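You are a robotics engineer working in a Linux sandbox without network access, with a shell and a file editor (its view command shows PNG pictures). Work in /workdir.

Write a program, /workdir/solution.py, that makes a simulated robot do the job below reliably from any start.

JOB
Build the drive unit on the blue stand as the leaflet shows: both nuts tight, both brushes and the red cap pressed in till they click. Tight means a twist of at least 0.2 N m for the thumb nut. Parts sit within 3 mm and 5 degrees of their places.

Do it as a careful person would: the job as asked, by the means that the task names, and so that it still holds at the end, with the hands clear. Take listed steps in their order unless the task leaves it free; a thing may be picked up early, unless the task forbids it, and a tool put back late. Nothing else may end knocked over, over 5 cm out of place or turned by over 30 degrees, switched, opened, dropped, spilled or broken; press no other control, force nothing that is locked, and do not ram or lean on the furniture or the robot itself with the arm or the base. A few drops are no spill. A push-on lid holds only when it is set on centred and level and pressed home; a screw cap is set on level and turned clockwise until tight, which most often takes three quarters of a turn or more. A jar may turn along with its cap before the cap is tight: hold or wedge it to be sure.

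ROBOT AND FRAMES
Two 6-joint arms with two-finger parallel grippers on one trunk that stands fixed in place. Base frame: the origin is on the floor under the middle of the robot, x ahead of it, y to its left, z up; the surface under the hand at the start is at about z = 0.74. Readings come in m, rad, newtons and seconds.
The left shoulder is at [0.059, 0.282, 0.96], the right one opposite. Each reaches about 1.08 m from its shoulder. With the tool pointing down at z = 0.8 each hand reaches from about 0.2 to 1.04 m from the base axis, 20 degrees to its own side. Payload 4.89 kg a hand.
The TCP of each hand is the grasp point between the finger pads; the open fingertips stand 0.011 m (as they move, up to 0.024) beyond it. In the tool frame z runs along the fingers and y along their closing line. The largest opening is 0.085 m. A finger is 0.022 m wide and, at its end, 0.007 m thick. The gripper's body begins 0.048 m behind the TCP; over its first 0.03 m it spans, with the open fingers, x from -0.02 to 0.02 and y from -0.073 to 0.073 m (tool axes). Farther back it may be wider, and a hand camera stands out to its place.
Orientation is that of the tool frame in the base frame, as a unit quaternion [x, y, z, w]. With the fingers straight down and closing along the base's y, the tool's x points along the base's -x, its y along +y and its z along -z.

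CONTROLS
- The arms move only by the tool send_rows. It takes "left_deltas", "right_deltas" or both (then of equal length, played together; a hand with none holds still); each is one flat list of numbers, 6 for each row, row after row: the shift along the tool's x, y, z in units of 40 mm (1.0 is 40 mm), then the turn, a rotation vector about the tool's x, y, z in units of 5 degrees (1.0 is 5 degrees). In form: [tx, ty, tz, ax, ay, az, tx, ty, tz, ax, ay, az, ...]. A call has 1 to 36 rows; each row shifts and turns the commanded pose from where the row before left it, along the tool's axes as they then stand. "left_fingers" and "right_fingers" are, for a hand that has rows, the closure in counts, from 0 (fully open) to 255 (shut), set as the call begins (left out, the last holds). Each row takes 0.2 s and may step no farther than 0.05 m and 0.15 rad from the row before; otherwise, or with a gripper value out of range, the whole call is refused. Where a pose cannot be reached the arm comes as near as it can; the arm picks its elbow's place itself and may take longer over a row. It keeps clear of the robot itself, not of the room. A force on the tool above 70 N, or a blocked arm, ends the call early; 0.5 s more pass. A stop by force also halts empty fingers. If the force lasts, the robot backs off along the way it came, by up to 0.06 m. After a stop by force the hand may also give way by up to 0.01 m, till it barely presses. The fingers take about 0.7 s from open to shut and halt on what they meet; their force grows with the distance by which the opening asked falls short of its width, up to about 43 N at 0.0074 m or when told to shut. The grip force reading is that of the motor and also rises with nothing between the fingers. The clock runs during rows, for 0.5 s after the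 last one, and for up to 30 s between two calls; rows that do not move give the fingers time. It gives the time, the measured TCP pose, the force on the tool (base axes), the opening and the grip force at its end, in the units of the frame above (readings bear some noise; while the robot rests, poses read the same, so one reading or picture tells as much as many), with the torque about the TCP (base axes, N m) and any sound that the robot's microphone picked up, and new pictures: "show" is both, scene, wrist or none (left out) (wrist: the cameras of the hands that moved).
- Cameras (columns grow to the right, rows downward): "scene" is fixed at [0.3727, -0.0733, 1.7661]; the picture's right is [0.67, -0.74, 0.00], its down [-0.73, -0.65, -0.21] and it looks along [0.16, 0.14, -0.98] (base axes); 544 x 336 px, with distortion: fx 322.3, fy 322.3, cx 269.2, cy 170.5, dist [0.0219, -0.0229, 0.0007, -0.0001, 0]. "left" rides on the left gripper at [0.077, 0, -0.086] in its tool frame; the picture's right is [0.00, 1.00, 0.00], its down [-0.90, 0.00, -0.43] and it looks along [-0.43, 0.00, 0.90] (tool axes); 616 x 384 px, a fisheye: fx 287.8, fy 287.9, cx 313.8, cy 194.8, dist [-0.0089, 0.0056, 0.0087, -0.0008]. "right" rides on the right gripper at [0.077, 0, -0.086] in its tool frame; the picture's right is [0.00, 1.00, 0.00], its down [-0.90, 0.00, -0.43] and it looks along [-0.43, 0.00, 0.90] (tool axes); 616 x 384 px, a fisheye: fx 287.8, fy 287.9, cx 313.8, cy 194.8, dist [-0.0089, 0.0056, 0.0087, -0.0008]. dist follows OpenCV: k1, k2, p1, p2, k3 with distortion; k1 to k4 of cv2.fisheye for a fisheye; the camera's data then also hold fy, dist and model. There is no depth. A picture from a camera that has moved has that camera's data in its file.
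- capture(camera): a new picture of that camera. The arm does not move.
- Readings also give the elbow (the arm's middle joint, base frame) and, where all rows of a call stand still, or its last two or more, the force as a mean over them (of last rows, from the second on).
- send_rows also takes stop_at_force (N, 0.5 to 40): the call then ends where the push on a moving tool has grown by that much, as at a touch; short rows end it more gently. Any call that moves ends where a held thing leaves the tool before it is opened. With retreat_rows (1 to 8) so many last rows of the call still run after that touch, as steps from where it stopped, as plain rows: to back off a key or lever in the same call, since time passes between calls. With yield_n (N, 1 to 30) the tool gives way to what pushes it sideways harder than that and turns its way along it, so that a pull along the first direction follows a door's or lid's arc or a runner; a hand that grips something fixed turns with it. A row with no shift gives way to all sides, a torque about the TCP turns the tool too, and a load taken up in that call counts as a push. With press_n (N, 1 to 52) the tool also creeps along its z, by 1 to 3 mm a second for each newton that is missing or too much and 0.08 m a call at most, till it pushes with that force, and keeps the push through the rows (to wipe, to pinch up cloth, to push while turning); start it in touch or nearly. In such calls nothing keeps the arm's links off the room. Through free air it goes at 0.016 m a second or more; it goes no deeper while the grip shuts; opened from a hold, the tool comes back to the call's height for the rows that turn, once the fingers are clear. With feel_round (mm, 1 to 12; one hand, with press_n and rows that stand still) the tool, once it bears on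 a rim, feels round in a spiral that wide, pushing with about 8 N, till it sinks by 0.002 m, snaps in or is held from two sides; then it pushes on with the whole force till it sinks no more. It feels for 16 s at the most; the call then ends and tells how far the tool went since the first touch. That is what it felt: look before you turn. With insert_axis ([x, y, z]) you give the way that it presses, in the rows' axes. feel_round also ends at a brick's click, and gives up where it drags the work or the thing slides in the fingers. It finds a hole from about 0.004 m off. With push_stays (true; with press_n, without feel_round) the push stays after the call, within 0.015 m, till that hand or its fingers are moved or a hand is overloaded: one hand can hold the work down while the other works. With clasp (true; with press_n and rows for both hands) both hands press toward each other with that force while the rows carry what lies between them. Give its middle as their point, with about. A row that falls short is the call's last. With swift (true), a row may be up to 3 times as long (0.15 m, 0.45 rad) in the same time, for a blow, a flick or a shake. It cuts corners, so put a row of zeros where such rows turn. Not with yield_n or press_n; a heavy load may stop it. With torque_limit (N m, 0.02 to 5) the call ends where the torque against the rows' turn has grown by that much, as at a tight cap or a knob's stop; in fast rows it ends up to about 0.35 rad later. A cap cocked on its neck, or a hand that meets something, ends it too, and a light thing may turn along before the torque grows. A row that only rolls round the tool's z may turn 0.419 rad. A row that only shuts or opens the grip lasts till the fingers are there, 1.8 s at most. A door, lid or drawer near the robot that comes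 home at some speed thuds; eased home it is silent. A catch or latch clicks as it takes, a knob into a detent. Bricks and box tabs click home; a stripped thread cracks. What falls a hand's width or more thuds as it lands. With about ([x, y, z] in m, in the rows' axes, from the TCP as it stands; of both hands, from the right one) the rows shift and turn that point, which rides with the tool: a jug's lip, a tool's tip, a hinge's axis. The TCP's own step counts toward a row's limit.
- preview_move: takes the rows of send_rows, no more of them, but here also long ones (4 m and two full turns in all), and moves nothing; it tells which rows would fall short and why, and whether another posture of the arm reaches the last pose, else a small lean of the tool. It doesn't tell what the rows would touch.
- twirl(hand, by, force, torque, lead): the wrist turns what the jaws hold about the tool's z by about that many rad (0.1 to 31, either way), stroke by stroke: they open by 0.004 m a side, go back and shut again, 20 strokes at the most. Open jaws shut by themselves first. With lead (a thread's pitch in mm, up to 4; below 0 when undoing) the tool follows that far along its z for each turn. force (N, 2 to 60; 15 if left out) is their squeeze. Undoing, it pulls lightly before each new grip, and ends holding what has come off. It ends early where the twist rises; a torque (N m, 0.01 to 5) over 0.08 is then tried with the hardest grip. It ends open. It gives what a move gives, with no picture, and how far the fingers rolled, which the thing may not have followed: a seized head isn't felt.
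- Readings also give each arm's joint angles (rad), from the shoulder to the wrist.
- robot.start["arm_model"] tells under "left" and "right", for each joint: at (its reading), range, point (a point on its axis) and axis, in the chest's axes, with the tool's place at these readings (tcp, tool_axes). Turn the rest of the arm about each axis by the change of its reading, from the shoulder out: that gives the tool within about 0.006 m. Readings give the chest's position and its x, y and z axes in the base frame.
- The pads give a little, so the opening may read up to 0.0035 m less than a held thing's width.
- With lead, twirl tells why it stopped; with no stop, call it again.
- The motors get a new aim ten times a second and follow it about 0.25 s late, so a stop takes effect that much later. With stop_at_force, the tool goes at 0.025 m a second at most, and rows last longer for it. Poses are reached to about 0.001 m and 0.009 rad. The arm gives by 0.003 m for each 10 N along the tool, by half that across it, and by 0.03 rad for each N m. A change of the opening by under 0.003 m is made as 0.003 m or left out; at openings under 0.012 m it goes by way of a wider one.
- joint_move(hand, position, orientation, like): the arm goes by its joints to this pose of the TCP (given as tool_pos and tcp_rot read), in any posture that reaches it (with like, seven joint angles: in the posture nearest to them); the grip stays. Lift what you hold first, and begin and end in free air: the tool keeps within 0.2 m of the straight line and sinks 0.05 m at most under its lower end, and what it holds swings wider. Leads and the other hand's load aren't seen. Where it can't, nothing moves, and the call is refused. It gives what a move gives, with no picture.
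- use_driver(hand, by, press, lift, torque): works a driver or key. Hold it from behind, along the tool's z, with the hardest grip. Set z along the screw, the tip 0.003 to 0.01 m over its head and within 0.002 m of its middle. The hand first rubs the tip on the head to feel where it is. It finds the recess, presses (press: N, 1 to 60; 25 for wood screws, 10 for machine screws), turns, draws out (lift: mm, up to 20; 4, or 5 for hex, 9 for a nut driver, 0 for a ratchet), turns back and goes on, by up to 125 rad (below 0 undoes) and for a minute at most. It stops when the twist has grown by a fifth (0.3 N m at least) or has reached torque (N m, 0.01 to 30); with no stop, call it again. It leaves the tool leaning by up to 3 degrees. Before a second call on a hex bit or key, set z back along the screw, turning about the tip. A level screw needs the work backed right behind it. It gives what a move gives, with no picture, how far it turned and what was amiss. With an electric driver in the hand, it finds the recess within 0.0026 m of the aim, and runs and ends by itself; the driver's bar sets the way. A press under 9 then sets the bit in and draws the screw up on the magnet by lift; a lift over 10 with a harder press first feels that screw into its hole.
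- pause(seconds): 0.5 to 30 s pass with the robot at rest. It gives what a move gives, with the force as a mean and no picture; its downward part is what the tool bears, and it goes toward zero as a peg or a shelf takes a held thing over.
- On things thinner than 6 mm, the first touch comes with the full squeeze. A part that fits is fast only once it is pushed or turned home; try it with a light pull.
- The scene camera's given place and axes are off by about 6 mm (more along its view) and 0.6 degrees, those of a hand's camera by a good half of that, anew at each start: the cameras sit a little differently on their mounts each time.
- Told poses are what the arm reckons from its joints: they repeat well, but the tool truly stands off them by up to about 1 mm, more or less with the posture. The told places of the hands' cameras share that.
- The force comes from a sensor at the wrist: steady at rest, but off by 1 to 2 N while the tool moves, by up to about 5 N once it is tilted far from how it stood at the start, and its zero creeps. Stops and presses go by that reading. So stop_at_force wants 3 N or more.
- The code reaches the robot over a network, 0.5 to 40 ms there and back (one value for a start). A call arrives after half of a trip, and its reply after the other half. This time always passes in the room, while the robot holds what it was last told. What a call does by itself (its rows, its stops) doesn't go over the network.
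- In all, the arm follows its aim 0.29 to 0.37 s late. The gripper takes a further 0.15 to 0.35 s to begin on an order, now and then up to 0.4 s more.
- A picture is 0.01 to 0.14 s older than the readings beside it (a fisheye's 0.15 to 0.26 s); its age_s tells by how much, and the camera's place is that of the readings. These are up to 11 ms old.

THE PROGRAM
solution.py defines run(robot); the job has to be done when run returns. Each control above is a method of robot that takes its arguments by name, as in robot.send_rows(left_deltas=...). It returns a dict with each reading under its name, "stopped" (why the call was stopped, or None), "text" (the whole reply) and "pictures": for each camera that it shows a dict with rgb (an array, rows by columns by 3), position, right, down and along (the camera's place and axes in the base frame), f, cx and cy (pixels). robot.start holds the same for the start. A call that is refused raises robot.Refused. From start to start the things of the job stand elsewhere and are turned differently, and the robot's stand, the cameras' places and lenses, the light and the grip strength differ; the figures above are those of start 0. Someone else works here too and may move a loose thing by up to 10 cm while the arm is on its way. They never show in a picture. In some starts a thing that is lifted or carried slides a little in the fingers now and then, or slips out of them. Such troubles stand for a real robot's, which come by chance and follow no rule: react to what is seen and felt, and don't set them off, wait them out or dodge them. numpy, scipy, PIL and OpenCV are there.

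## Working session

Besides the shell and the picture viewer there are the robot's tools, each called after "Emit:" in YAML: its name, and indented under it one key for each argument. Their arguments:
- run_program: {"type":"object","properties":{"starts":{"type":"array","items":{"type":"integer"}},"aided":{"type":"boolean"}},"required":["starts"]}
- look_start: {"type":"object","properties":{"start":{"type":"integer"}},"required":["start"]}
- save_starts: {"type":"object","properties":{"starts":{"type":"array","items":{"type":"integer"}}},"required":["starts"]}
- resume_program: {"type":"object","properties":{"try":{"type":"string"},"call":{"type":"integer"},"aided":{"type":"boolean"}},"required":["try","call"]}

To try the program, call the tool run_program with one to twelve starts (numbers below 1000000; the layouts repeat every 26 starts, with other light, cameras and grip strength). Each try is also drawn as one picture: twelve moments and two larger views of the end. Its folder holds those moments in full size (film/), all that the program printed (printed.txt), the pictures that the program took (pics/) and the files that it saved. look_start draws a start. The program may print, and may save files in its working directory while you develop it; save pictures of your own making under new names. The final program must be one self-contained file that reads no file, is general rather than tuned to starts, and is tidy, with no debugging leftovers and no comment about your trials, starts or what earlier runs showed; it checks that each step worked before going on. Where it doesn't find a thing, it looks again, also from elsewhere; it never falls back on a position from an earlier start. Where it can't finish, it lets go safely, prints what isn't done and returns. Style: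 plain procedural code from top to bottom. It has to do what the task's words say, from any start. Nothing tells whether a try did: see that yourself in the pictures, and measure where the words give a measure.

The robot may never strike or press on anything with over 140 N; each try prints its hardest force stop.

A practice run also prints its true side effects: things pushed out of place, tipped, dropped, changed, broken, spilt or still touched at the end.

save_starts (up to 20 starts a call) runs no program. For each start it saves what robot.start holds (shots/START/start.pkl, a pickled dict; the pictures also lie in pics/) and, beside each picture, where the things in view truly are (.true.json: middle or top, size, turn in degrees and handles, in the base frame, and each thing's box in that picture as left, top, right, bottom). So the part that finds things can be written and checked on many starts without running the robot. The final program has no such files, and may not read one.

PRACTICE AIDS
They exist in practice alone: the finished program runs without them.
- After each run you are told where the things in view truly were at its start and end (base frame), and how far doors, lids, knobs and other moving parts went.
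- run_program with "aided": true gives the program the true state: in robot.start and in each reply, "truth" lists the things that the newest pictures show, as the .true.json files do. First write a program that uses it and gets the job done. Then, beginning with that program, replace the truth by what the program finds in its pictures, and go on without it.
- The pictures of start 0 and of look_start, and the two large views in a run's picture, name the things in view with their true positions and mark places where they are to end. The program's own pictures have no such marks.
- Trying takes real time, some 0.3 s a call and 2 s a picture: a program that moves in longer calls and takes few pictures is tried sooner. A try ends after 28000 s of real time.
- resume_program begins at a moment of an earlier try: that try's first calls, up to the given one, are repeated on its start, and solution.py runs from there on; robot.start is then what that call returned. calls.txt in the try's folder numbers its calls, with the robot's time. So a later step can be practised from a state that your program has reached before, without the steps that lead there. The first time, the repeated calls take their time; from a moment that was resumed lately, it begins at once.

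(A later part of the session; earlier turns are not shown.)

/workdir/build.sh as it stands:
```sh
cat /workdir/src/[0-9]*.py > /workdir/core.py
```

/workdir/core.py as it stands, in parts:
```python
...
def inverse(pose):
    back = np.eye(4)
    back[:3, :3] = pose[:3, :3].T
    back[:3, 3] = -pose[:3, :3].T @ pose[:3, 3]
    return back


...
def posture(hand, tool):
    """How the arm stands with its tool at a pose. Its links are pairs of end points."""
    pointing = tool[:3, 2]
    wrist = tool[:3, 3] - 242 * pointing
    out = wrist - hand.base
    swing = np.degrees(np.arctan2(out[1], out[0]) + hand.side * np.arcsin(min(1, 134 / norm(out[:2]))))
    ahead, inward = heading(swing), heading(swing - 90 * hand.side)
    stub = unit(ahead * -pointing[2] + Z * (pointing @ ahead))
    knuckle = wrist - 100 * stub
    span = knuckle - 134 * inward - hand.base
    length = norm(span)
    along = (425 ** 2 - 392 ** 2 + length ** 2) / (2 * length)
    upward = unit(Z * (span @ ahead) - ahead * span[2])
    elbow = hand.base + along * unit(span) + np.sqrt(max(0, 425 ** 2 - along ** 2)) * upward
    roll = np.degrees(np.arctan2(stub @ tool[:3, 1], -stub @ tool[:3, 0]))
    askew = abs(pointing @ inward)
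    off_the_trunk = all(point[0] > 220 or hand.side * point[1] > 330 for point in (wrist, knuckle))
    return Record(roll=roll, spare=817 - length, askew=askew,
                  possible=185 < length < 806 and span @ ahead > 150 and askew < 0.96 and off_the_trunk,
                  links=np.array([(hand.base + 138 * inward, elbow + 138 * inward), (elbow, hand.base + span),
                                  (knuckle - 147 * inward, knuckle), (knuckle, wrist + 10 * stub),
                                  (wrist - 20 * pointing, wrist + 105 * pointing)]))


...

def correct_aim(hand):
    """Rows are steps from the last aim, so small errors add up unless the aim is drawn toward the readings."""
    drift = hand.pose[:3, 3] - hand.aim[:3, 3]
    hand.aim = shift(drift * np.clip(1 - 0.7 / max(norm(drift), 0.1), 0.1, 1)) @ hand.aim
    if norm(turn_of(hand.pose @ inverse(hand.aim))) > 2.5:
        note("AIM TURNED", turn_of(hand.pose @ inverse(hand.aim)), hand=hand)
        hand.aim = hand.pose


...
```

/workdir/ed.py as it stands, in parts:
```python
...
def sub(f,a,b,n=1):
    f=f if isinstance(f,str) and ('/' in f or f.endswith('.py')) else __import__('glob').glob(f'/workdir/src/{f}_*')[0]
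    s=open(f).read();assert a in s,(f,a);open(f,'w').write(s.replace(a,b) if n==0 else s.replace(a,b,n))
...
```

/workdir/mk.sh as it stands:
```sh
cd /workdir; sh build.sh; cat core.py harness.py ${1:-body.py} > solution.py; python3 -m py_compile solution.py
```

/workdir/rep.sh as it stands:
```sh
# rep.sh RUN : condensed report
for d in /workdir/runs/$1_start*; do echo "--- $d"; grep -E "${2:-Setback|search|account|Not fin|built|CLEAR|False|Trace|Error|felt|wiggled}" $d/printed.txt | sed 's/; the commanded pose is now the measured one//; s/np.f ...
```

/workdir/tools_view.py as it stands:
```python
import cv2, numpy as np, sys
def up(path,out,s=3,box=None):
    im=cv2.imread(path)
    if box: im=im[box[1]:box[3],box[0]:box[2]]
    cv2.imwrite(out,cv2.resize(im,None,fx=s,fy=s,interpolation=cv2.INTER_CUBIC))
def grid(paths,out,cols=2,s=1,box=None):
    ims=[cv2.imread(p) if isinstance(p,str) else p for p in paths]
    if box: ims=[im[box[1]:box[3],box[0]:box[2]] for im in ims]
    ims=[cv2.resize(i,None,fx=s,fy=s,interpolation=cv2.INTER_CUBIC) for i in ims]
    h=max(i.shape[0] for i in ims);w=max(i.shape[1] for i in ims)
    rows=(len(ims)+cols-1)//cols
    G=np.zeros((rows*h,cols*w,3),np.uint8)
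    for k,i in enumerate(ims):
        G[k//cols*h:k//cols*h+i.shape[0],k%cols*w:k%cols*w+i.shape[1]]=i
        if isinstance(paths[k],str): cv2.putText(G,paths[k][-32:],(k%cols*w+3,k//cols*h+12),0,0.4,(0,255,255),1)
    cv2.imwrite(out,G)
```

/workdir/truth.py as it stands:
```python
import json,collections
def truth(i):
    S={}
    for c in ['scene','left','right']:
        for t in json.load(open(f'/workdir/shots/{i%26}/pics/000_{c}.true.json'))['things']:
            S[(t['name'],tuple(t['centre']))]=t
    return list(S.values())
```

```bash
cd /workdir && cat src/85_* src/86_* src/87_* src/90_*
```

```text
# ---------------------------------------------------------------- putting parts in place

def way_left(plan):
    return ((plan.hand.pose @ plan.hand.grip)[:3, 3] - plan.target[:3, 3]) @ plan.seat.out


def tool_before(plan, distance):
    """The tool's pose with the part so far before its seat. It starts on its pin and then draws that into line."""
    seat = plan.seat
    aside = seat.pin.off * np.clip((distance - seat.entry + 40) / 25, 0, 1) if seat.pin else 0
    return shift(distance * seat.out + aside) @ plan.target @ inverse(plan.hand.grip)


def over_its_seat(plan, within):
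    aside = np.cross((plan.hand.pose @ plan.hand.grip)[:3, 3] - plan.target[:3, 3], plan.seat.out)
    return plan.seat.entry > 0 and norm(aside) < within


def bring(cell, plan):
    """Carries the part to above its seat, and looks till it's sure how the part sits in the hand."""
    hand, seat = plan.hand, plan.seat
    for _ in range(4):
        if not plan_setting(cell, plan):
            break
        travel(cell, hand, above(cell, hand, tool_before(plan, seat.entry + (28 if seat.pin else 10))))
        still_held(cell, plan)
        if check_grip(cell, plan) < 4 and plan_setting(cell, plan):
            return
    raise Setback(f"the {seat.kind} sits badly in the fingers")


def aim_by_bracket(cell, plan):
    """The unit has some play on the stand, so a brush is aimed at where its holder is seen."""
    bracket = next(thing for thing in cell.things if thing.kind == "bracket")
    others = [thing for thing in cell.things if thing.state != "loose" and thing is not bracket]
    seen = fit("bracket", bracket.pose, [plan.hand.view], others, slack=(1, 1, 0.01, 0.01, 0.01, 2))
    plan.target = seen @ inverse(bracket.pose) @ plan.target


def approach(cell, plan):
    """Takes the part to just before the way into its seat."""
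    hand, seat = plan.hand, plan.seat
    if seat.kind == "brush":
        aim_by_bracket(cell, plan)
    near = tool_before(plan, seat.entry + 9)
    if norm(turn_of(near @ inverse(hand.aim))) > 8 or norm(near[:3, 3] - hand.aim[:3, 3]) > 30:
        travel(cell, hand, above(cell, hand, near))
        if feel_to(cell, hand, near, 5, 5):
            raise Setback(f"the {seat.kind} met something on its way")
        if seat.kind in LARGE:
            check_grip(cell, plan, in_the_open=False)
    settle(cell, hand, tool_before(plan, seat.entry + 3), back=seat.out)
    note("before", offs(plan))


def advance(cell, plan, entry, end, force=4.5):
    """Pushes the part toward its seat, slowly where it is likely to touch. Tells whether it did."""
    distances = [way_left(plan)]
    while distances[-1] > end:
        slow = entry - 4 < distances[-1] < entry + 6 or distances[-1] < end + 10
        distances.append(max(end, distances[-1] - (2 if slow else 5)))
    poses = [tool_before(plan, distance) for distance in distances[1:] + [end]]
    touched = send(cell, plan.hand, poses, stop_at_force=force)
    still_held(cell, plan)
    return touched


def aim_again(cell, plan):
    """After a touch, looks how the part sits in the hand now, and lines it up a little way back."""
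    hand, seat = plan.hand, plan.seat
    on_the_rim = seat.pin and seat.kind not in LARGE and -3.5 < way_left(plan) - seat.entry < 6
    if on_the_rim:
        hand.grip = shift((seat.entry - 0.5 - way_left(plan)) * seat.out @ hand.pose[:3, :3]) @ hand.grip
    if check_grip(cell, plan, in_the_open=False, height_known=on_the_rim) > 8:
        raise Setback(f"the {seat.kind} has turned in the fingers")
    settle(cell, hand, tool_before(plan, way_left(plan) + 2.5), back=seat.out)


def give_way(hand, push):
    """A part that rubs on its rod sits a little aside in the hand, away from the push."""
    hand.grip = shift(-0.6 * unit(push) @ hand.pose[:3, :3]) @ hand.grip


def wiggle(cell, plan, radius):
    """Leans the part lightly on the rim that it has met, and circles so that it can slip in."""
    depth = way_left(plan)
    poses = [shift(plan.target[:3, :3] @ heading(50 * k) * radius * np.sin(np.pi * k / 24))
             @ tool_before(plan, depth - 1 - k / 12) for k in range(1, 25)]
    send(cell, plan.hand, poses)


def back_out(cell, plan):
    hand, seat = plan.hand, plan.seat
    if over_its_seat(plan, 8) and way_left(plan) < seat.entry + 5:
        move(cell, hand, shift((seat.entry + 5 - way_left(plan)) * seat.out) @ hand.aim, step=5)
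    rise(cell, hand)


def insert(cell, plan):
    """Leads the part as far into its seat as the fingers can go. Tells whether it was felt to arrive."""
    hand, seat = plan.hand, plan.seat
    home = max(plan.drop + (0.8 if seat.kind == "bearing" else 2.5),
               {"shield": 2.5, "armature": 4.8}.get(seat.kind, 3.8))
    end = 2 if seat.kind == "brush" else plan.drop - 1.5 if plan.drop else -5
    touches, deepest, rest = 0, np.inf, hand.force
    while touches < 6:
        touched = advance(cell, plan, min(seat.entry, deepest), end)
        note("advanced", offs(plan), plan.drop, hand=hand)
        if not touched or way_left(plan) <= home:
            return touched and abs(way_left(plan)) < 2.5
        touches = 1 if way_left(plan) < deepest - 4 else touches + 1
        deepest, push = min(deepest, way_left(plan)), (hand.force - rest) * (1, 1, 0)
        if touches == 1 and "sleeve" in seat.kind and deepest < seat.entry - 8 and norm(push) > 1.2:
            give_way(hand, push)
        elif seat.kind == "brush" and touches == 3:
            back_out(cell, plan)
            bring(cell, plan)
            approach(cell, plan)
        elif seat.kind == "brush" or touches == 4:
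            wiggle(cell, plan, 1 + 0.4 * touches)
        elif touches in (2, 5):
            inward = list(-seat.out @ hand.aim[:3, :3])
            send(cell, hand, 3 * [hand.aim], press_n=8, feel_round=touches + 1, insert_axis=inward)
            note("felt", offs(plan), hand=hand)
            still_held(cell, plan)
            if way_left(plan) <= home:
                return abs(way_left(plan)) < 2.5
            aim_again(cell, plan)
        else:
            aim_again(cell, plan)
    raise Setback(f"the {seat.kind} would not go in")


def let_go(cell, plan, pose):
    set_fingers(cell, plan.hand, plan.grip.width + GAP)
    plan.hand.held, plan.thing.pose, plan.thing.state = None, pose, "loose"
    rise(cell, plan.hand, 25)


def set_down(cell, plan):
    """Lowers the held part onto its place on the bench."""
    hand = plan.hand
    if plan_setting(cell, plan):
        travel(cell, hand, above(cell, hand, tool_before(plan, 10)))
        check_grip(cell, plan, in_the_open=False)
    if not plan_setting(cell, plan):
        raise Setback(f"the {plan.thing.kind} can't be set down as it is held")
    travel(cell, hand, tool_before(plan, 10))
    advance(cell, plan, 0, -4, 7 if plan.thing.kind in LARGE else 4.5)
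    note("down", offs(plan), hand=plan.hand)
    cell.set_aside.append(plan.thing)
    let_go(cell, plan, plan.target)


def unit_so_far(cell, *but):
    return [thing for thing in cell.things if thing.state == "fixed" and thing not in but]


def views_of_seat(cell, plan):
    middle = apply(plan.target, SHAPES[plan.seat.kind].middle)
    return [look_from(cell, plan.hand, viewpoint(middle, 190, 0, (28 * side, 0, 0))) for side in BOTH]


def seen_in_seat(cell, plan, views, height=0, slack=(0.6, 0.6, 0.4, 0.01, 0.01, 1)):
    """How well the pictures bear out the part at about that height over its seat, and the height that they show."""
    kind, others = plan.seat.kind, unit_so_far(cell, plan.thing)
    pose = fit(kind, shift(height * plan.seat.out) @ plan.target, views, others, slack=slack)
    return likeness(kind, pose, views, others), (pose - plan.target)[:3, 3] @ plan.seat.out


def stuck_height(cell, plan, views):
    """How far short of its seat the pictures clearly show a part that was left to slide, or 0."""
    heights = np.arange(4, plan.drop + 6, 3)
    fits = [seen_in_seat(cell, plan, views, height, (0.6, 0.6, 2, 4, 4, 1)) for height in heights]
    score, height = max([found for found in fits if found[1] > 3], default=(0, 0))
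    note("stuck?", score, height, *seen_in_seat(cell, plan, views), keep=(plan.seat.kind, views[0], plan.target))
    return height if score > max(0.45, seen_in_seat(cell, plan, views)[0] + 0.12) else 0


def take_again(cell, plan, height):
    """Grips a part that is stuck short of its seat. Tells whether the fingers found it there."""
    hand = plan.hand
    hand.grip = plan.grip.pose
    travel(cell, hand, above(cell, hand, tool_before(plan, height)), plan.grip.width + GAP)
    feel_to(cell, hand, tool_before(plan, max(height, plan.drop)), 5, 5)
    set_fingers(cell, hand, plan.grip.width - 5)
    if hand.opening < plan.grip.width - 2.5:
        let_go(cell, plan, plan.target)
        return False
    set_fingers(cell, hand, 0)
    hand.held, hand.grip, plan.thing.state = plan.thing, inverse(hand.pose) @ shift(height * Z) @ plan.target, "held"
    return True


def count_as_fitted(plan):
    plan.seat.part, plan.thing.pose, plan.thing.state = plan.thing, plan.target, "fixed"


def fetch(cell, seat):
    """Gets a part for the seat into a hand, after whatever it takes to make that possible."""
    surveyed = False
    for number in range(14):
        parts = [thing for thing in cell.things if thing.kind == seat.kind and thing.state == "loose"]
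        if parts:
            plan = next_move(cell, min(parts, key=lambda part: (len(lying_on(cell, part)), -part.score)), seat)
            note("PLAN", plan.thing.kind, plan.hand.name, plan.grip.pitch, plan.grip.width, np.array([plan.grip.cost, plan.pick_cost, plan.cost]), plan.seat is seat)
            if look_closely(cell, plan, 1 + 0.3 * (number % 4)):
                pick_up(cell, plan)
                if plan.seat is seat:
                    return plan
                set_down(cell, plan)
        elif not surveyed:
            surveyed, seat.surveys = True, seat.surveys + 1
            survey(cell, afresh=seat.surveys % 2 == 0)
    raise Setback(f"no {seat.kind} could be taken up")


def fill(cell, seat):
    """Fetches a part, fits it, and makes sure by touch or by sight that it sits in its seat."""
    plan = fetch(cell, seat)
    bring(cell, plan)
    approach(cell, plan)
    for _ in range(3):
        arrived = insert(cell, plan) or seat.kind in PUSH_FITS
        let_go(cell, plan, plan.target)
        count_as_fitted(plan)
        view = look(cell, plan.hand)
        sight_pins(cell, view)
        seems_stuck = not arrived and stuck_height(cell, plan, [view])
        height = stuck_height(cell, plan, views_of_seat(cell, plan)) if seems_stuck else 0
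        seat.part = None
        if not (height and take_again(cell, plan, height)):
            count_as_fitted(plan)
            return
    raise Setback(f"the {seat.kind} sticks short of its seat")


# ---------------------------------------------------------------- after a setback

def put_back(cell, plan):
    """Lowers the held part to where it was taken from."""
    travel(cell, plan.hand, above(cell, plan.hand, plan.pick))
    feel_to(cell, plan.hand, plan.pick, 5, 8 if plan.thing.kind in LARGE else 4.5)
    let_go(cell, plan, plan.pick @ plan.grip.pose)


def empty_hand(cell, plan):
    back_out(cell, plan)
    for tilt in resting_tilts(plan.thing.kind) if plan.seat.entry else ():
        plan.seat = bench_seat(cell, plan.thing, tilt)
        if plan_setting(cell, plan):
            set_down(cell, plan)
            return
    put_back(cell, plan)


def account_for(cell, plan):
    """Finds out where a part has gone that left the fingers: into its seat, or onto the bench."""
    hand, thing = plan.hand, plan.thing
    place = apply(hand.pose @ hand.grip, SHAPES[thing.kind].middle)
    over, guided = over_its_seat(plan, 12), over_its_seat(plan, 4) and way_left(plan) < plan.seat.entry - 5
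    let_go(cell, plan, plan.target if over else plan.pick @ plan.grip.pose)
    score = seen_in_seat(cell, plan, views_of_seat(cell, plan))[0] + 0.14 * (thing.kind == "bearing") if over else 0
    note("account", place, over, guided, score)
    cell.things.remove(thing)
    if score > 0.58 or not search_round(cell, thing.kind, place) and (guided or score > 0.38):
        cell.things.append(thing)
        count_as_fitted(plan)


def recover(cell):
    """Gets both hands empty and clear again after a setback."""
    plan = cell.plan
    take_readings(cell, cell.robot.pause(seconds=1))
    if plan and plan.hand.held:
        (empty_hand if abs(plan.hand.opening - plan.grip.width) < 4 else account_for)(cell, plan)
    for hand in cell.hands:
        rise(cell, hand)


# ---------------------------------------------------------------- screwing and pressing

STROKE = 95


def hand_at_the_unit(cell):
    return min(cell.hands, key=lambda hand: norm(hand.aim[:3, 3] - cell.stand.pose[:3, 3]))


def twist_wanted(seat):
    """A good deal more than it takes to count as tight, or just over that once the fingers have failed to give more."""
    return 0.26 if seat.strokes <= 36 else 0.21


def twist(cell, hand, goal, opening, **options):
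    """Sets the fingers, then turns the tool about its own axis."""
    count = int(norm(turn_of(inverse(hand.aim) @ goal)) / 23.95) + 2
    poses = [between(hand.aim, goal, share) for share in np.linspace(0, 1, count)]
    stopped = send(cell, hand, poses, opening, **options)
    if opening:
        correct_aim(hand)
    return stopped


def turn_by_the_rim(cell, hand, seat, yaw):
    """Turns a nut clockwise in strokes that keep the knuckles off the shaft. Tells whether it got tight."""
    def tool(angle):
        return tool_pose(seat.part.pose[:3, 3] + (tip_reach(25) + 3) * Z, yaw + angle)

    travel(cell, hand, above(cell, hand, tool(0)), 35)
    if feel_to(cell, hand, tool(0), 5, 5):
        raise Setback("the fingers met something on their way to the nut")
    stiff_strokes, last_stroke = 0, max(28, seat.strokes + 8)
    while (not twist(cell, hand, tool(STROKE / 2), 35) and stiff_strokes < 3
           and (stiff_strokes or seat.strokes < last_stroke)):
        seat.strokes += 1
        seat.part.pose = shift(-min(THREAD, PITCH * seat.strokes * STROKE / 360) * Z) @ seat.poses[0]
        stopped = twist(cell, hand, tool(-STROKE / 2), 0, torque_limit=twist_wanted(seat))
        stiff_strokes = stiff_strokes + 1 if "torque" in (stopped or "") else 0
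        note(stopped or seat.strokes > 20 or seat.strokes % 10 == 1, "stroke", seat.strokes, yaw_and_lean(hand.pose)[0] - yaw, hand=hand)
        if abs(hand.opening - 25) > 2:
            set_fingers(cell, hand, 35)
            raise Setback("the fingers missed the nut")
    rise(cell, hand, 25)
    return stiff_strokes == 3


def turn_by_the_top(cell, hand, seat, yaw):
    """Fingertips pressed on a nut's top twist harder than pads that slip on its rim. Tells whether it got tight."""
    start = tool_pose(seat.part.pose[:3, 3] + (SHAPES["nut"].high[2] + tip_reach(13) + 5) * Z, yaw + 40)
    stiff_strokes = 0
    for extra in (0.06, 0.06, 0.06, 0, 0, 0):
        settle(cell, hand, start, 13)
        feel_to(cell, hand, shift(-9 * Z) @ start, 2, 5)
        poses = [turn(-angle * Z, hand.aim[:3, 3]) @ hand.aim for angle in 6 * [0] + [16, 32, 48, 64, 80]]
        stopped = send(cell, hand, poses, press_n=48, torque_limit=twist_wanted(seat) + extra)
        slid_off = hand.opening > 20
        stiff_strokes += "torque" in (stopped or "")
        note("pressturn", yaw_and_lean(hand.pose)[0] - yaw, hand.pose[:3, 3] - start[:3, 3], hand=hand)
        send(cell, hand, straight(hand.aim, at_least(hand.aim, start[2, 3] + 6), 4), 35 if slid_off else None)
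        if stiff_strokes == 2:
            break
    rise(cell, hand, 25)
    return stiff_strokes == 2


def screw_down(cell, seat):
    hand, toward = hand_at_the_unit(cell), (cell.stand.pose - seat.poses[0])[:3, 3]
    yaw = np.degrees(np.arctan(toward[1] / toward[0]))
    if not (turn_by_the_rim(cell, hand, seat, yaw) or turn_by_the_top(cell, hand, seat, yaw)):
        raise Setback("the nut did not get tight")


def clicks(cell):
    sounds = "".join(text for text in cell.reply["text"].splitlines() if text.startswith("heard"))
    return sounds.count("snap") + sounds.count("click")


def push_from_both_sides(cell, goals):
    rows = {hand.name + "_deltas": rows_between([hand.aim, goal, goal]) for hand, goal in zip(cell.hands, goals)}
    take_readings(cell, cell.robot.send_rows(**rows))
    for hand, goal in zip(cell.hands, goals):
        hand.aim = hand.pose if cell.reply["stopped"] else goal


def press_brushes(cell, seats):
    """Presses both brushes home at once with shut fingers, so that each hand holds the unit against the other."""
    seats = sorted(seats, key=lambda seat: -seat.out[1])
    homes = [frame(apply(seat.poses[0], SHAPES["brush"].high * Z), -Z - seat.out, np.cross(Z, seat.out))
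             @ shift((-11, 0, -tip_reach(0))) for seat in seats]
    for hand in sorted(cell.hands, key=lambda hand: abs(hand.aim[1, 3] - cell.stand.pose[1, 3])):
        number = cell.hands.index(hand)
        cross_over(cell, hand, shift(25 * seats[number].out) @ homes[number], 0, BENCH + 180)
        settle(cell, hand, shift(7 * seats[number].out) @ homes[number], back=seats[number].out)
    rest, pushes, heard = [hand.force for hand in cell.hands], [0, 0], 0
    for distance in np.arange(5.8, -14, -1.2):
        push_from_both_sides(cell, [shift(distance * seat.out - 0.07 * push * Z) @ home
                                    for seat, home, push in zip(seats, homes, pushes)])
        pushes = [(hand.force - force) @ seat.out for hand, force, seat in zip(cell.hands, rest, seats)]
        proud = sum((hand.pose - home)[:3, 3] @ seat.out for hand, home, seat in zip(cell.hands, homes, seats))
        heard += clicks(cell)
        note("press", distance, np.array(pushes), proud, np.array([(h.pose - o)[2, 3] for h, o in zip(cell.hands, homes)]), hand=cell.hands[0])
        if max(pushes) > (17 if heard > 1 else 32) or abs(pushes[0] - pushes[1]) > 14 or cell.reply["stopped"]:
            break
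    for distance in (2, 25):
        push_from_both_sides(cell, [shift(distance * seat.out) @ home for seat, home in zip(seats, homes)])
    if heard < 2 and not (min(pushes) > 26 and proud < 0.3):
        raise Setback("the brushes did not click home")


def press_cap(cell, seat):
    hand = hand_at_the_unit(cell)
    home = tool_pose(apply(seat.poses[0], (SHAPES["cap"].high[2] + tip_reach(0)) * Z))
    travel(cell, hand, shift(20 * Z) @ home)
    set_fingers(cell, hand, 0)
    rest = hand.force[2]
    feel_to(cell, hand, shift(-4 * Z) @ home, 2, 5)
    heard = clicks(cell)
    for distance in np.arange(hand.aim[2, 3] - home[2, 3] - 1.5, -18, -1.5):
        send(cell, hand, 2 * [shift(distance * Z) @ home])
        note("press", distance, hand.pose[:3, 3] - home[:3, 3], hand=hand)
        heard += clicks(cell)
        if hand.force[2] - rest > (15 if heard else 30):
            break
    firm, proud = hand.force[2] - rest > 28, hand.pose[2, 3] - home[2, 3]
    rise(cell, hand, 40)
    if not heard and not (firm and abs(proud) < 2.5):
        raise Setback("the cap did not click home")


# ---------------------------------------------------------------- the job

def attempt(cell, action, *arguments, retries=4):
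    """Tells whether an action went through. After a setback, the hands are got empty and clear."""
    try:
        action(cell, *arguments)
        return True
    except (Setback, cell.robot.Refused) as setback:
        print("Setback:", setback)
    if retries:
        attempt(cell, recover, retries=retries - 1)
    return False


def insist(cell, task, action, *arguments):
    if not any(attempt(cell, action, *arguments) for _ in range(3)):
        raise Setback(f"could not {task}")


def clear_the_stand(cell):
    for thing in list(cell.things):
        for _ in range(4):
            if thing in cell.things and hemmed_in(cell, thing):
                plan = next_move(cell, thing, bench_seat(cell, thing, resting_tilts(thing.kind)[0]))
                note("CLEAR", plan.thing.kind)
                if look_closely(cell, plan):
                    pick_up(cell, plan)
                    set_down(cell, plan)


def do_step(cell, step):
    waiting = list(step)
    while waiting:
        seat = min(waiting, key=lambda seat: (not seat.part, seat.tries // 2))
        if seat.part:
            waiting.remove(seat)
            if seat.kind == "nut":
                insist(cell, "tighten a nut", screw_down, seat)
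        elif seat.tries < 8:
            seat.tries += 1
            attempt(cell, fill, seat)
            checkpoint(cell, seat)
        else:
            raise Setback(f"could not fit the {seat.kind}")
    if step[0].kind == "brush":
        insist(cell, "press the brushes in", press_brushes, step)
    if step[0].kind == "cap":
        insist(cell, "press the cap on", press_cap, step[0])


def withdraw(cell):
    for hand in sorted(cell.hands, key=lambda hand: -hand.aim[2, 3]):
        park(cell, hand)


def run(robot):
    build_shapes()
    cell, steps_done = make_cell(robot), 0
    try:
        insist(cell, "find the blue stand", find_stand)
        cell.steps = leaflet_steps(cell)
        insist(cell, "look over the bench", survey)
        attempt(cell, clear_the_stand)
        for step in cell.steps:
            do_step(cell, step)
            steps_done += 1
        print("The drive unit is built.")
    except Setback as setback:
        left = [seat.kind for step in cell.steps[steps_done:] for seat in step] or KIT
        print(f"Not finished: {setback}. The steps with these parts are not done: {', '.join(left)}.")
    attempt(cell, withdraw)
```

```bash
cd /workdir && sh rep.sh 032 'OUT OF|AIM TURNED|Setback|built|Not fin' 220; cat dev.py | head -40; cat t11.py
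```

```text
--- /workdir/runs/032_start106
   AIM TURNED [-0.31 -0.14  4.5 ] F[ 1.  -0.2  0.1] Tz-0.03 o35.6 
   AIM TURNED [0.1  0.05 3.35] F[-0.2 -1.1  0.1] Tz-0.03 o34.7 
   AIM TURNED [ 0.05 -0.1   3.3 ] F[ 0.2 -1.4 -0.1] Tz-0.03 o35.3 
The drive unit is built.
--- /workdir/runs/032_start126
   AIM TURNED [ 0.09 -0.21  2.62] F[0.3 0.3 0.2] Tz0.02 o35.2 
   AIM TURNED [-0.1  -0.05  2.62] F[ 0.6  1.2 -0.6] Tz0.01 o35.2 
The drive unit is built.
--- /workdir/runs/032_start127
The drive unit is built.
--- /workdir/runs/032_start140
   stroke OUT OF REACH [387.15 319.02 794.49] [396.89 328.79 805.8 ] F[0.1 1.8 0.4] Tz-0.10 o22.3 ['right hand out of reach, approached as far as the arm can: row 7 (row 7: the arm would meet the other arm; short by 0.00
   stroke OUT OF REACH [387.15 319.02 794.49] [396.99 328.89 805.8 ] F[0.2 1.8 0.5] Tz-0.09 o22.3 ['right hand out of reach, approached as far as the arm can: row 1 (row 1: the arm would meet the other arm; short by 0.01
   stroke OUT OF REACH [387.15 319.02 794.49] [396.99 328.89 805.8 ] F[-0.2  2.   0.2] Tz-0.11 o22.3 ['right hand out of reach, approached as far as the arm can: row 1 (row 1: the arm would meet the other arm; short by 0
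   stroke OUT OF REACH [391.02 318.93 789.29] [396.99 328.89 805.8 ] F[0.  2.  0.1] Tz-0.11 o22.3 ['right hand out of reach, approached as far as the arm can: row 1 (row 1: the arm would meet the other arm; short by 0.00
   stroke OUT OF REACH [391.02 318.93 789.29] [396.99 328.89 805.8 ] F[0.  2.1 0.4] Tz-0.11 o22.3 ['right hand out of reach, approached as far as the arm can: row 1 (row 1: the arm would meet the other arm; short by 0.00
Setback: the fingers met something on their way to the short sleeve
   stroke OUT OF REACH [388.02 318.93 794.49] [396.89 328.69 806.6 ] F[ 0.   1.4 -0.3] Tz-0.06 o22.3 ['right hand out of reach, approached as far as the arm can: row 7 (row 7: the arm would meet the other arm; short by 0
   stroke OUT OF REACH [388.02 318.93 794.49] [396.59 328.59 806.7 ] F[0.2 1.5 0.2] Tz-0.08 o22.3 ['right hand out of reach, approached as far as the arm can: row 1 (row 1: the arm would meet the other arm; short by 0.01
   stroke OUT OF REACH [388.02 318.93 794.49] [396.49 328.59 806.5 ] F[0.1 1.7 0. ] Tz-0.09 o22.3 ['right hand out of reach, approached as far as the arm can: row 1 (row 1: the arm would meet the other arm; short by 0.01
   stroke OUT OF REACH [390.94 318.94 789.29] [396.59 328.59 806.5 ] F[0.1 1.6 0.1] Tz-0.09 o22.3 ['right hand out of reach, approached as far as the arm can: row 1 (row 1: the arm would meet the other arm; short by 0.00
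   stroke OUT OF REACH [390.94 318.94 789.29] [396.59 328.59 806.5 ] F[ 0.2  1.8 -0.1] Tz-0.09 o22.3 ['right hand out of reach, approached as far as the arm can: row 1 (row 1: the arm would meet the other arm; short by 0
Setback: the fingers met something on their way to the short sleeve
The drive unit is built.
import os; os.environ['OPENBLAS_NUM_THREADS']='1'; os.system('sh /workdir/build.sh')
from core import *
import core, cam, pickle, time, glob
from truth import truth
from tools_view import grid
NAME={'end shield':'shield','field stack':'field','motor armature':'armature','brush bracket':'bracket','ball bearing':'bearing','thick washer':'washer','shaft collar':'collar','cooling fan':'fan','belt pulley':'pulley','thumb nut':'nut','carbon brush':'brush'}
def raw_views(i,mounts=None):
    "survey+calibration views; tcp reconstructed from told camera pose"
    V=[]
    for p in cam.dataset(i):
        R=cam.Rc(p)@NOMINAL_MOUNT[:3,:3].T
        v=make_view(p,Record(held=None,name=p['hand'],pose=shift(p['position']*1000-R@NOMINAL_MOUNT[:3,3]),opening=85,tint=None,mount=mounts[p['hand']] if mounts else NOMINAL_MOUNT));v.file=p['file'];v.hand=p['hand'];V.append(v)
    for W in (V[24:31],V[31:]):
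        t=bench_tint(W)
        for v in V:
            if v.hand==W[0].hand: v.tint=t
    return V
def draw(view,items,s=3,box=None,others=(),margin=12,size=None):
    "items: (kind,pose); returns BGR crop with edge dots"
    P=[]
    for kind,pose in items:
        sh=SHAPES[kind];ch=visible_edges(sh,pose,view,others,most=500);P.append(project(view,apply(pose,sh.points[ch])))
    if box is None:
        A=np.vstack([project(view,apply(p,SHAPES[k].corners)) for k,p in items]);c=(A.min(0)+A.max(0))/2;r=(A.max(0)-A.min(0)).max()/2+margin
        box=[int(x) for x in (*(c-r),*(c+r))]
    if size: s=size/max(box[2]-box[0],box[3]-box[1])
    M=np.array([[s,0,-s*box[0]],[0,s,-s*box[1]]],float)
    im=cv2.warpAffine(view.image,M,(int(s*(box[2]-box[0])),int(s*(box[3]-box[1]))),flags=cv2.INTER_CUBIC)
    im=np.clip(im,0,255).astype(np.uint8)[:,:,::-1].copy()
    for k,p in enumerate(P):
        for q in p: cv2.circle(im,(int(round((q[0]-box[0])*s)),int(round((q[1]-box[1])*s))),1 if s>2 else 0,[(255,0,255),(0,0,255),(255,255,0),(0,255,0)][k%4],-1)
    return im
def rough_stand(V):
    B=[]
    for v in V[:24]:
        im=v.image[:240];r,c=np.nonzero((im[...,2]>1.45*im[...,0]+10)&(im[...,2]>1.15*im[...,1]))
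        if len(r):
            d=sight_lines(v,np.c_[c,r]);o=v.pose[:3,3];P=o+d*((755-o[2])/d[:,2:]);B.append(P[(P[:,0]<800)&(P[:,0]>450)&(abs(P[:,1]-30)<250)&(norm(P[:,:2]-o[:2])<170)])
    return np.median(np.concatenate(B),0)

from dims import *
import sys
build_shapes();base=load_state(None,'s20_78.pkl')
for i in map(int,sys.argv[1:]):
    cell=load_state(None,f'cells/{i}.pkl');out=[];t=time.time();cell.steps=leaflet_steps(cell);cell.set_aside=[]
    for th in [x for x in cell.things if hemmed_in(cell,x)]:
        p=plan_aside(cell,th);out.append(f'CLEAR {th.kind} {(middle_of(th)-cell.stand.pose[:3,3])[:2].round()} '+(f'p{p.grip.pitch} w{p.grip.width:.0f} c{p.pick_cost:.1f}' if p else 'FAIL'))
        if p: th.pose=p.target
    for step in cell.steps:
      for seat in step:
        for n in range(4):
            parts=[x for x in cell.things if x.kind==seat.kind and x.state=='loose']
            if not parts: out.append(f'NO {seat.kind}');break
            th=min(parts,key=lambda part:(len(lying_on(cell,part)),-part.score))
            try: p=next_move(cell,th,seat)
            except Setback as e: out.append(f'FAIL {seat.kind} {middle_of(th).round()}');th.pose=seat.poses[0];th.state='fixed';break
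            if p.seat is not seat or p.pick_cost>2.9 or (p.cost-p.pick_cost-p.grip.cost)>3.9 or abs(p.grip.pitch)>45 and seat.kind not in('brush','armature'):
                out.append(f"{'' if p.seat is seat else 'ASIDE('+seat.kind+') '}{p.thing.kind} {p.hand.name[0]} p{p.grip.pitch} w{p.grip.width:.0f} lean{angle_between(p.pick[:3,2],-Z):.0f} c{p.pick_cost:.1f}/{(p.cost-p.pick_cost-p.grip.cost):.1f}")
            p.thing.pose=p.target;cell.set_aside.append(p.thing)
            if p.seat is seat: p.thing.state='fixed';break
    print(i,f'{time.time()-t:.0f}s','; '.join(out),flush=True)
```

```bash
cd /workdir && cat ed.py && cat all11.sh && python3 - <<'E'
from ed import *
sub(60,'''    off_the_trunk = all(point[0] > 220 or hand.side * point[1] > 330 for point in (wrist, knuckle))
''','''    off_the_robot = all(hand.side * point[1] > (-370 if point[0] > 220 else 330) for point in (wrist, knuckle))
''')
sub(60,'askew < 0.96 and off_the_trunk','askew < 0.96 and off_the_robot')
sub(60,'inverse(hand.aim))) > 2.5:','inverse(hand.aim))) > lag:')
sub(60,'def correct_aim(hand):','def correct_aim(hand, lag=2.5):')
sub(87,'        correct_aim(hand)\n','        correct_aim(hand, lag=10)\n')
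E
sh build.sh; time sh all11.sh
```

```text
import re
def sub(f,a,b,n=1):
    f=f if isinstance(f,str) and ('/' in f or f.endswith('.py')) else __import__('glob').glob(f'/workdir/src/{f}_*')[0]
    s=open(f).read();assert a in s,(f,a);open(f,'w').write(s.replace(a,b) if n==0 else s.replace(a,b,n))
def put(f,code):
    "replace (or append) the top-level functions in code"
    f=f if isinstance(f,str) and ('/' in f or f.endswith('.py')) else __import__('glob').glob(f'/workdir/src/{f}_*')[0]
    s=open(f).read()
    for block in re.split(r'\n\n\n(?=def |@)',code.strip()):
        name=re.search(r'def (\w+)\(',block).group(1)
        m=re.search(r'^(@[^\n]*\n)?def '+name+r'\(.*?(?=\n\n\n|\n*\Z)',s,re.S|re.M)
        s=s[:m.start()]+block+s[m.end():] if m else s.rstrip('\n')+'\n\n\n'+block+'\n\n\n'
    open(f,'w').write(s)
def cut(f,name):
    f=__import__('glob').glob(f'/workdir/src/{f}_*')[0];s=open(f).read()
    m=re.search(r'^(@[^\n]*\n)?def '+name+r'\(.*?(\n\n\n|\Z)',s,re.S|re.M);open(f,'w').write(s[:m.start()]+s[m.end():])
def order(files, layout):
    "layout: {file: (header, [names])}; moves top-level functions between files"
    import glob
    blocks={};heads={}
    for f in files:
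        p=glob.glob(f'/workdir/src/{f}_*')[0];parts=re.split(r'\n\n\n+(?=def |@)|(?<=\w)\n\n(?=def )',open(p).read().strip('\n'))
        heads[f]=(p,parts[0])
        for b in parts[1:]: blocks[re.search(r'def (\w+)\(',b).group(1)]=b.strip('\n')
    for f,names in layout.items():
        p,h=heads[f] if f in heads else (f'/workdir/src/{f[0]}','# '+'-'*64+' '+f[1])
        open(p,'w').write(h+('\n\n' if '\n' not in h else '\n\n\n')+'\n\n\n'.join(blocks.pop(n) for n in names.split())+'\n\n\n')
    assert not blocks,blocks.keys()
cd /workdir; sh build.sh; (python3 t11.py $(seq 0 2 25) > /tmp/a.txt 2>&1 & sleep 2; python3 t11.py $(seq 1 2 25) > /tmp/b.txt 2>&1; wait); sort -s -n /tmp/a.txt /tmp/b.txt
0 29s 
1 30s collar l p75 w18 lean18 c2.8/5.4
2 31s ASIDE(armature) armature r p-105 w39 lean16 c0.7/1.0
3 40s 
4 36s short sleeve l p75 w13 lean15 c0.6/4.1
5 24s armature r p-75 w24 lean25 c3.8/2.2
6 43s long sleeve l p75 w13 lean15 c2.1/4.1
7 64s ASIDE(nut) nut l p-135 w25 lean45 c1.5/1.7
8 57s ASIDE(bearing) armature l p90 w39 lean1 c0.1/0.0; ASIDE(bearing) bearing l p60 w30 lean31 c2.3/2.3
9 27s ASIDE(shield) armature l p-90 w39 lean1 c0.0/0.0; long sleeve l p-75 w13 lean15 c0.5/4.1
10 28s CLEAR long sleeve [-5. 34.] p30 w13 c1.7; long sleeve l p-75 w13 lean15 c0.5/4.1
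11 37s long sleeve r p-45 w13 lean45 c3.1/3.5
12 40s CLEAR armature [ 12. -40.] p-90 w39 c5.9; ASIDE(nut) nut r p-135 w25 lean45 c1.6/2.0
13 37s CLEAR armature [ 4. 51.] p90 w39 c4.4; cap l p75 w17 lean15 c1.2/4.4
14 18s ASIDE(shield) bracket r p0 w56 lean1 c0.1/0.0; ASIDE(shield) armature l p-75 w24 lean25 c2.8/1.9
15 21s 
16 30s ASIDE(shield) armature r p-90 w39 lean30 c3.6/0.1; long sleeve r p75 w13 lean15 c0.6/4.8
17 32s ASIDE(armature) armature r p-90 w39 lean1 c0.1/0.1; long sleeve l p-75 w13 lean15 c0.5/5.0
18 22s ASIDE(short sleeve) short sleeve r p-90 w13 lean0 c1.5/0.0; short sleeve l p75 w13 lean15 c0.5/4.7; short sleeve r p-60 w13 lean30 c1.3/3.6
19 30s CLEAR nut [-35.  34.] p-30 w25 c2.7; ASIDE(armature) armature r p-90 w39 lean6 c0.3/0.2
20 18s 
21 24s long sleeve l p75 w13 lean15 c1.0/4.5
22 30s collar r p60 w18 lean46 c1.7/4.2
23 28s ASIDE(armature) bracket l p0 w56 lean14 c1.4/0.0
24 31s short sleeve l p60 w13 lean30 c1.1/3.6; long sleeve r p75 w13 lean15 c0.6/4.1
25 26s 
real	7m5.915s
user	13m49.278s
sys	0m0.426s
```

```bash
cd /workdir && sh mk.sh && python3 -c "import solution" && python3 strip.py
```

```text
unused globals {'run'}
2240 lines; long: []
```

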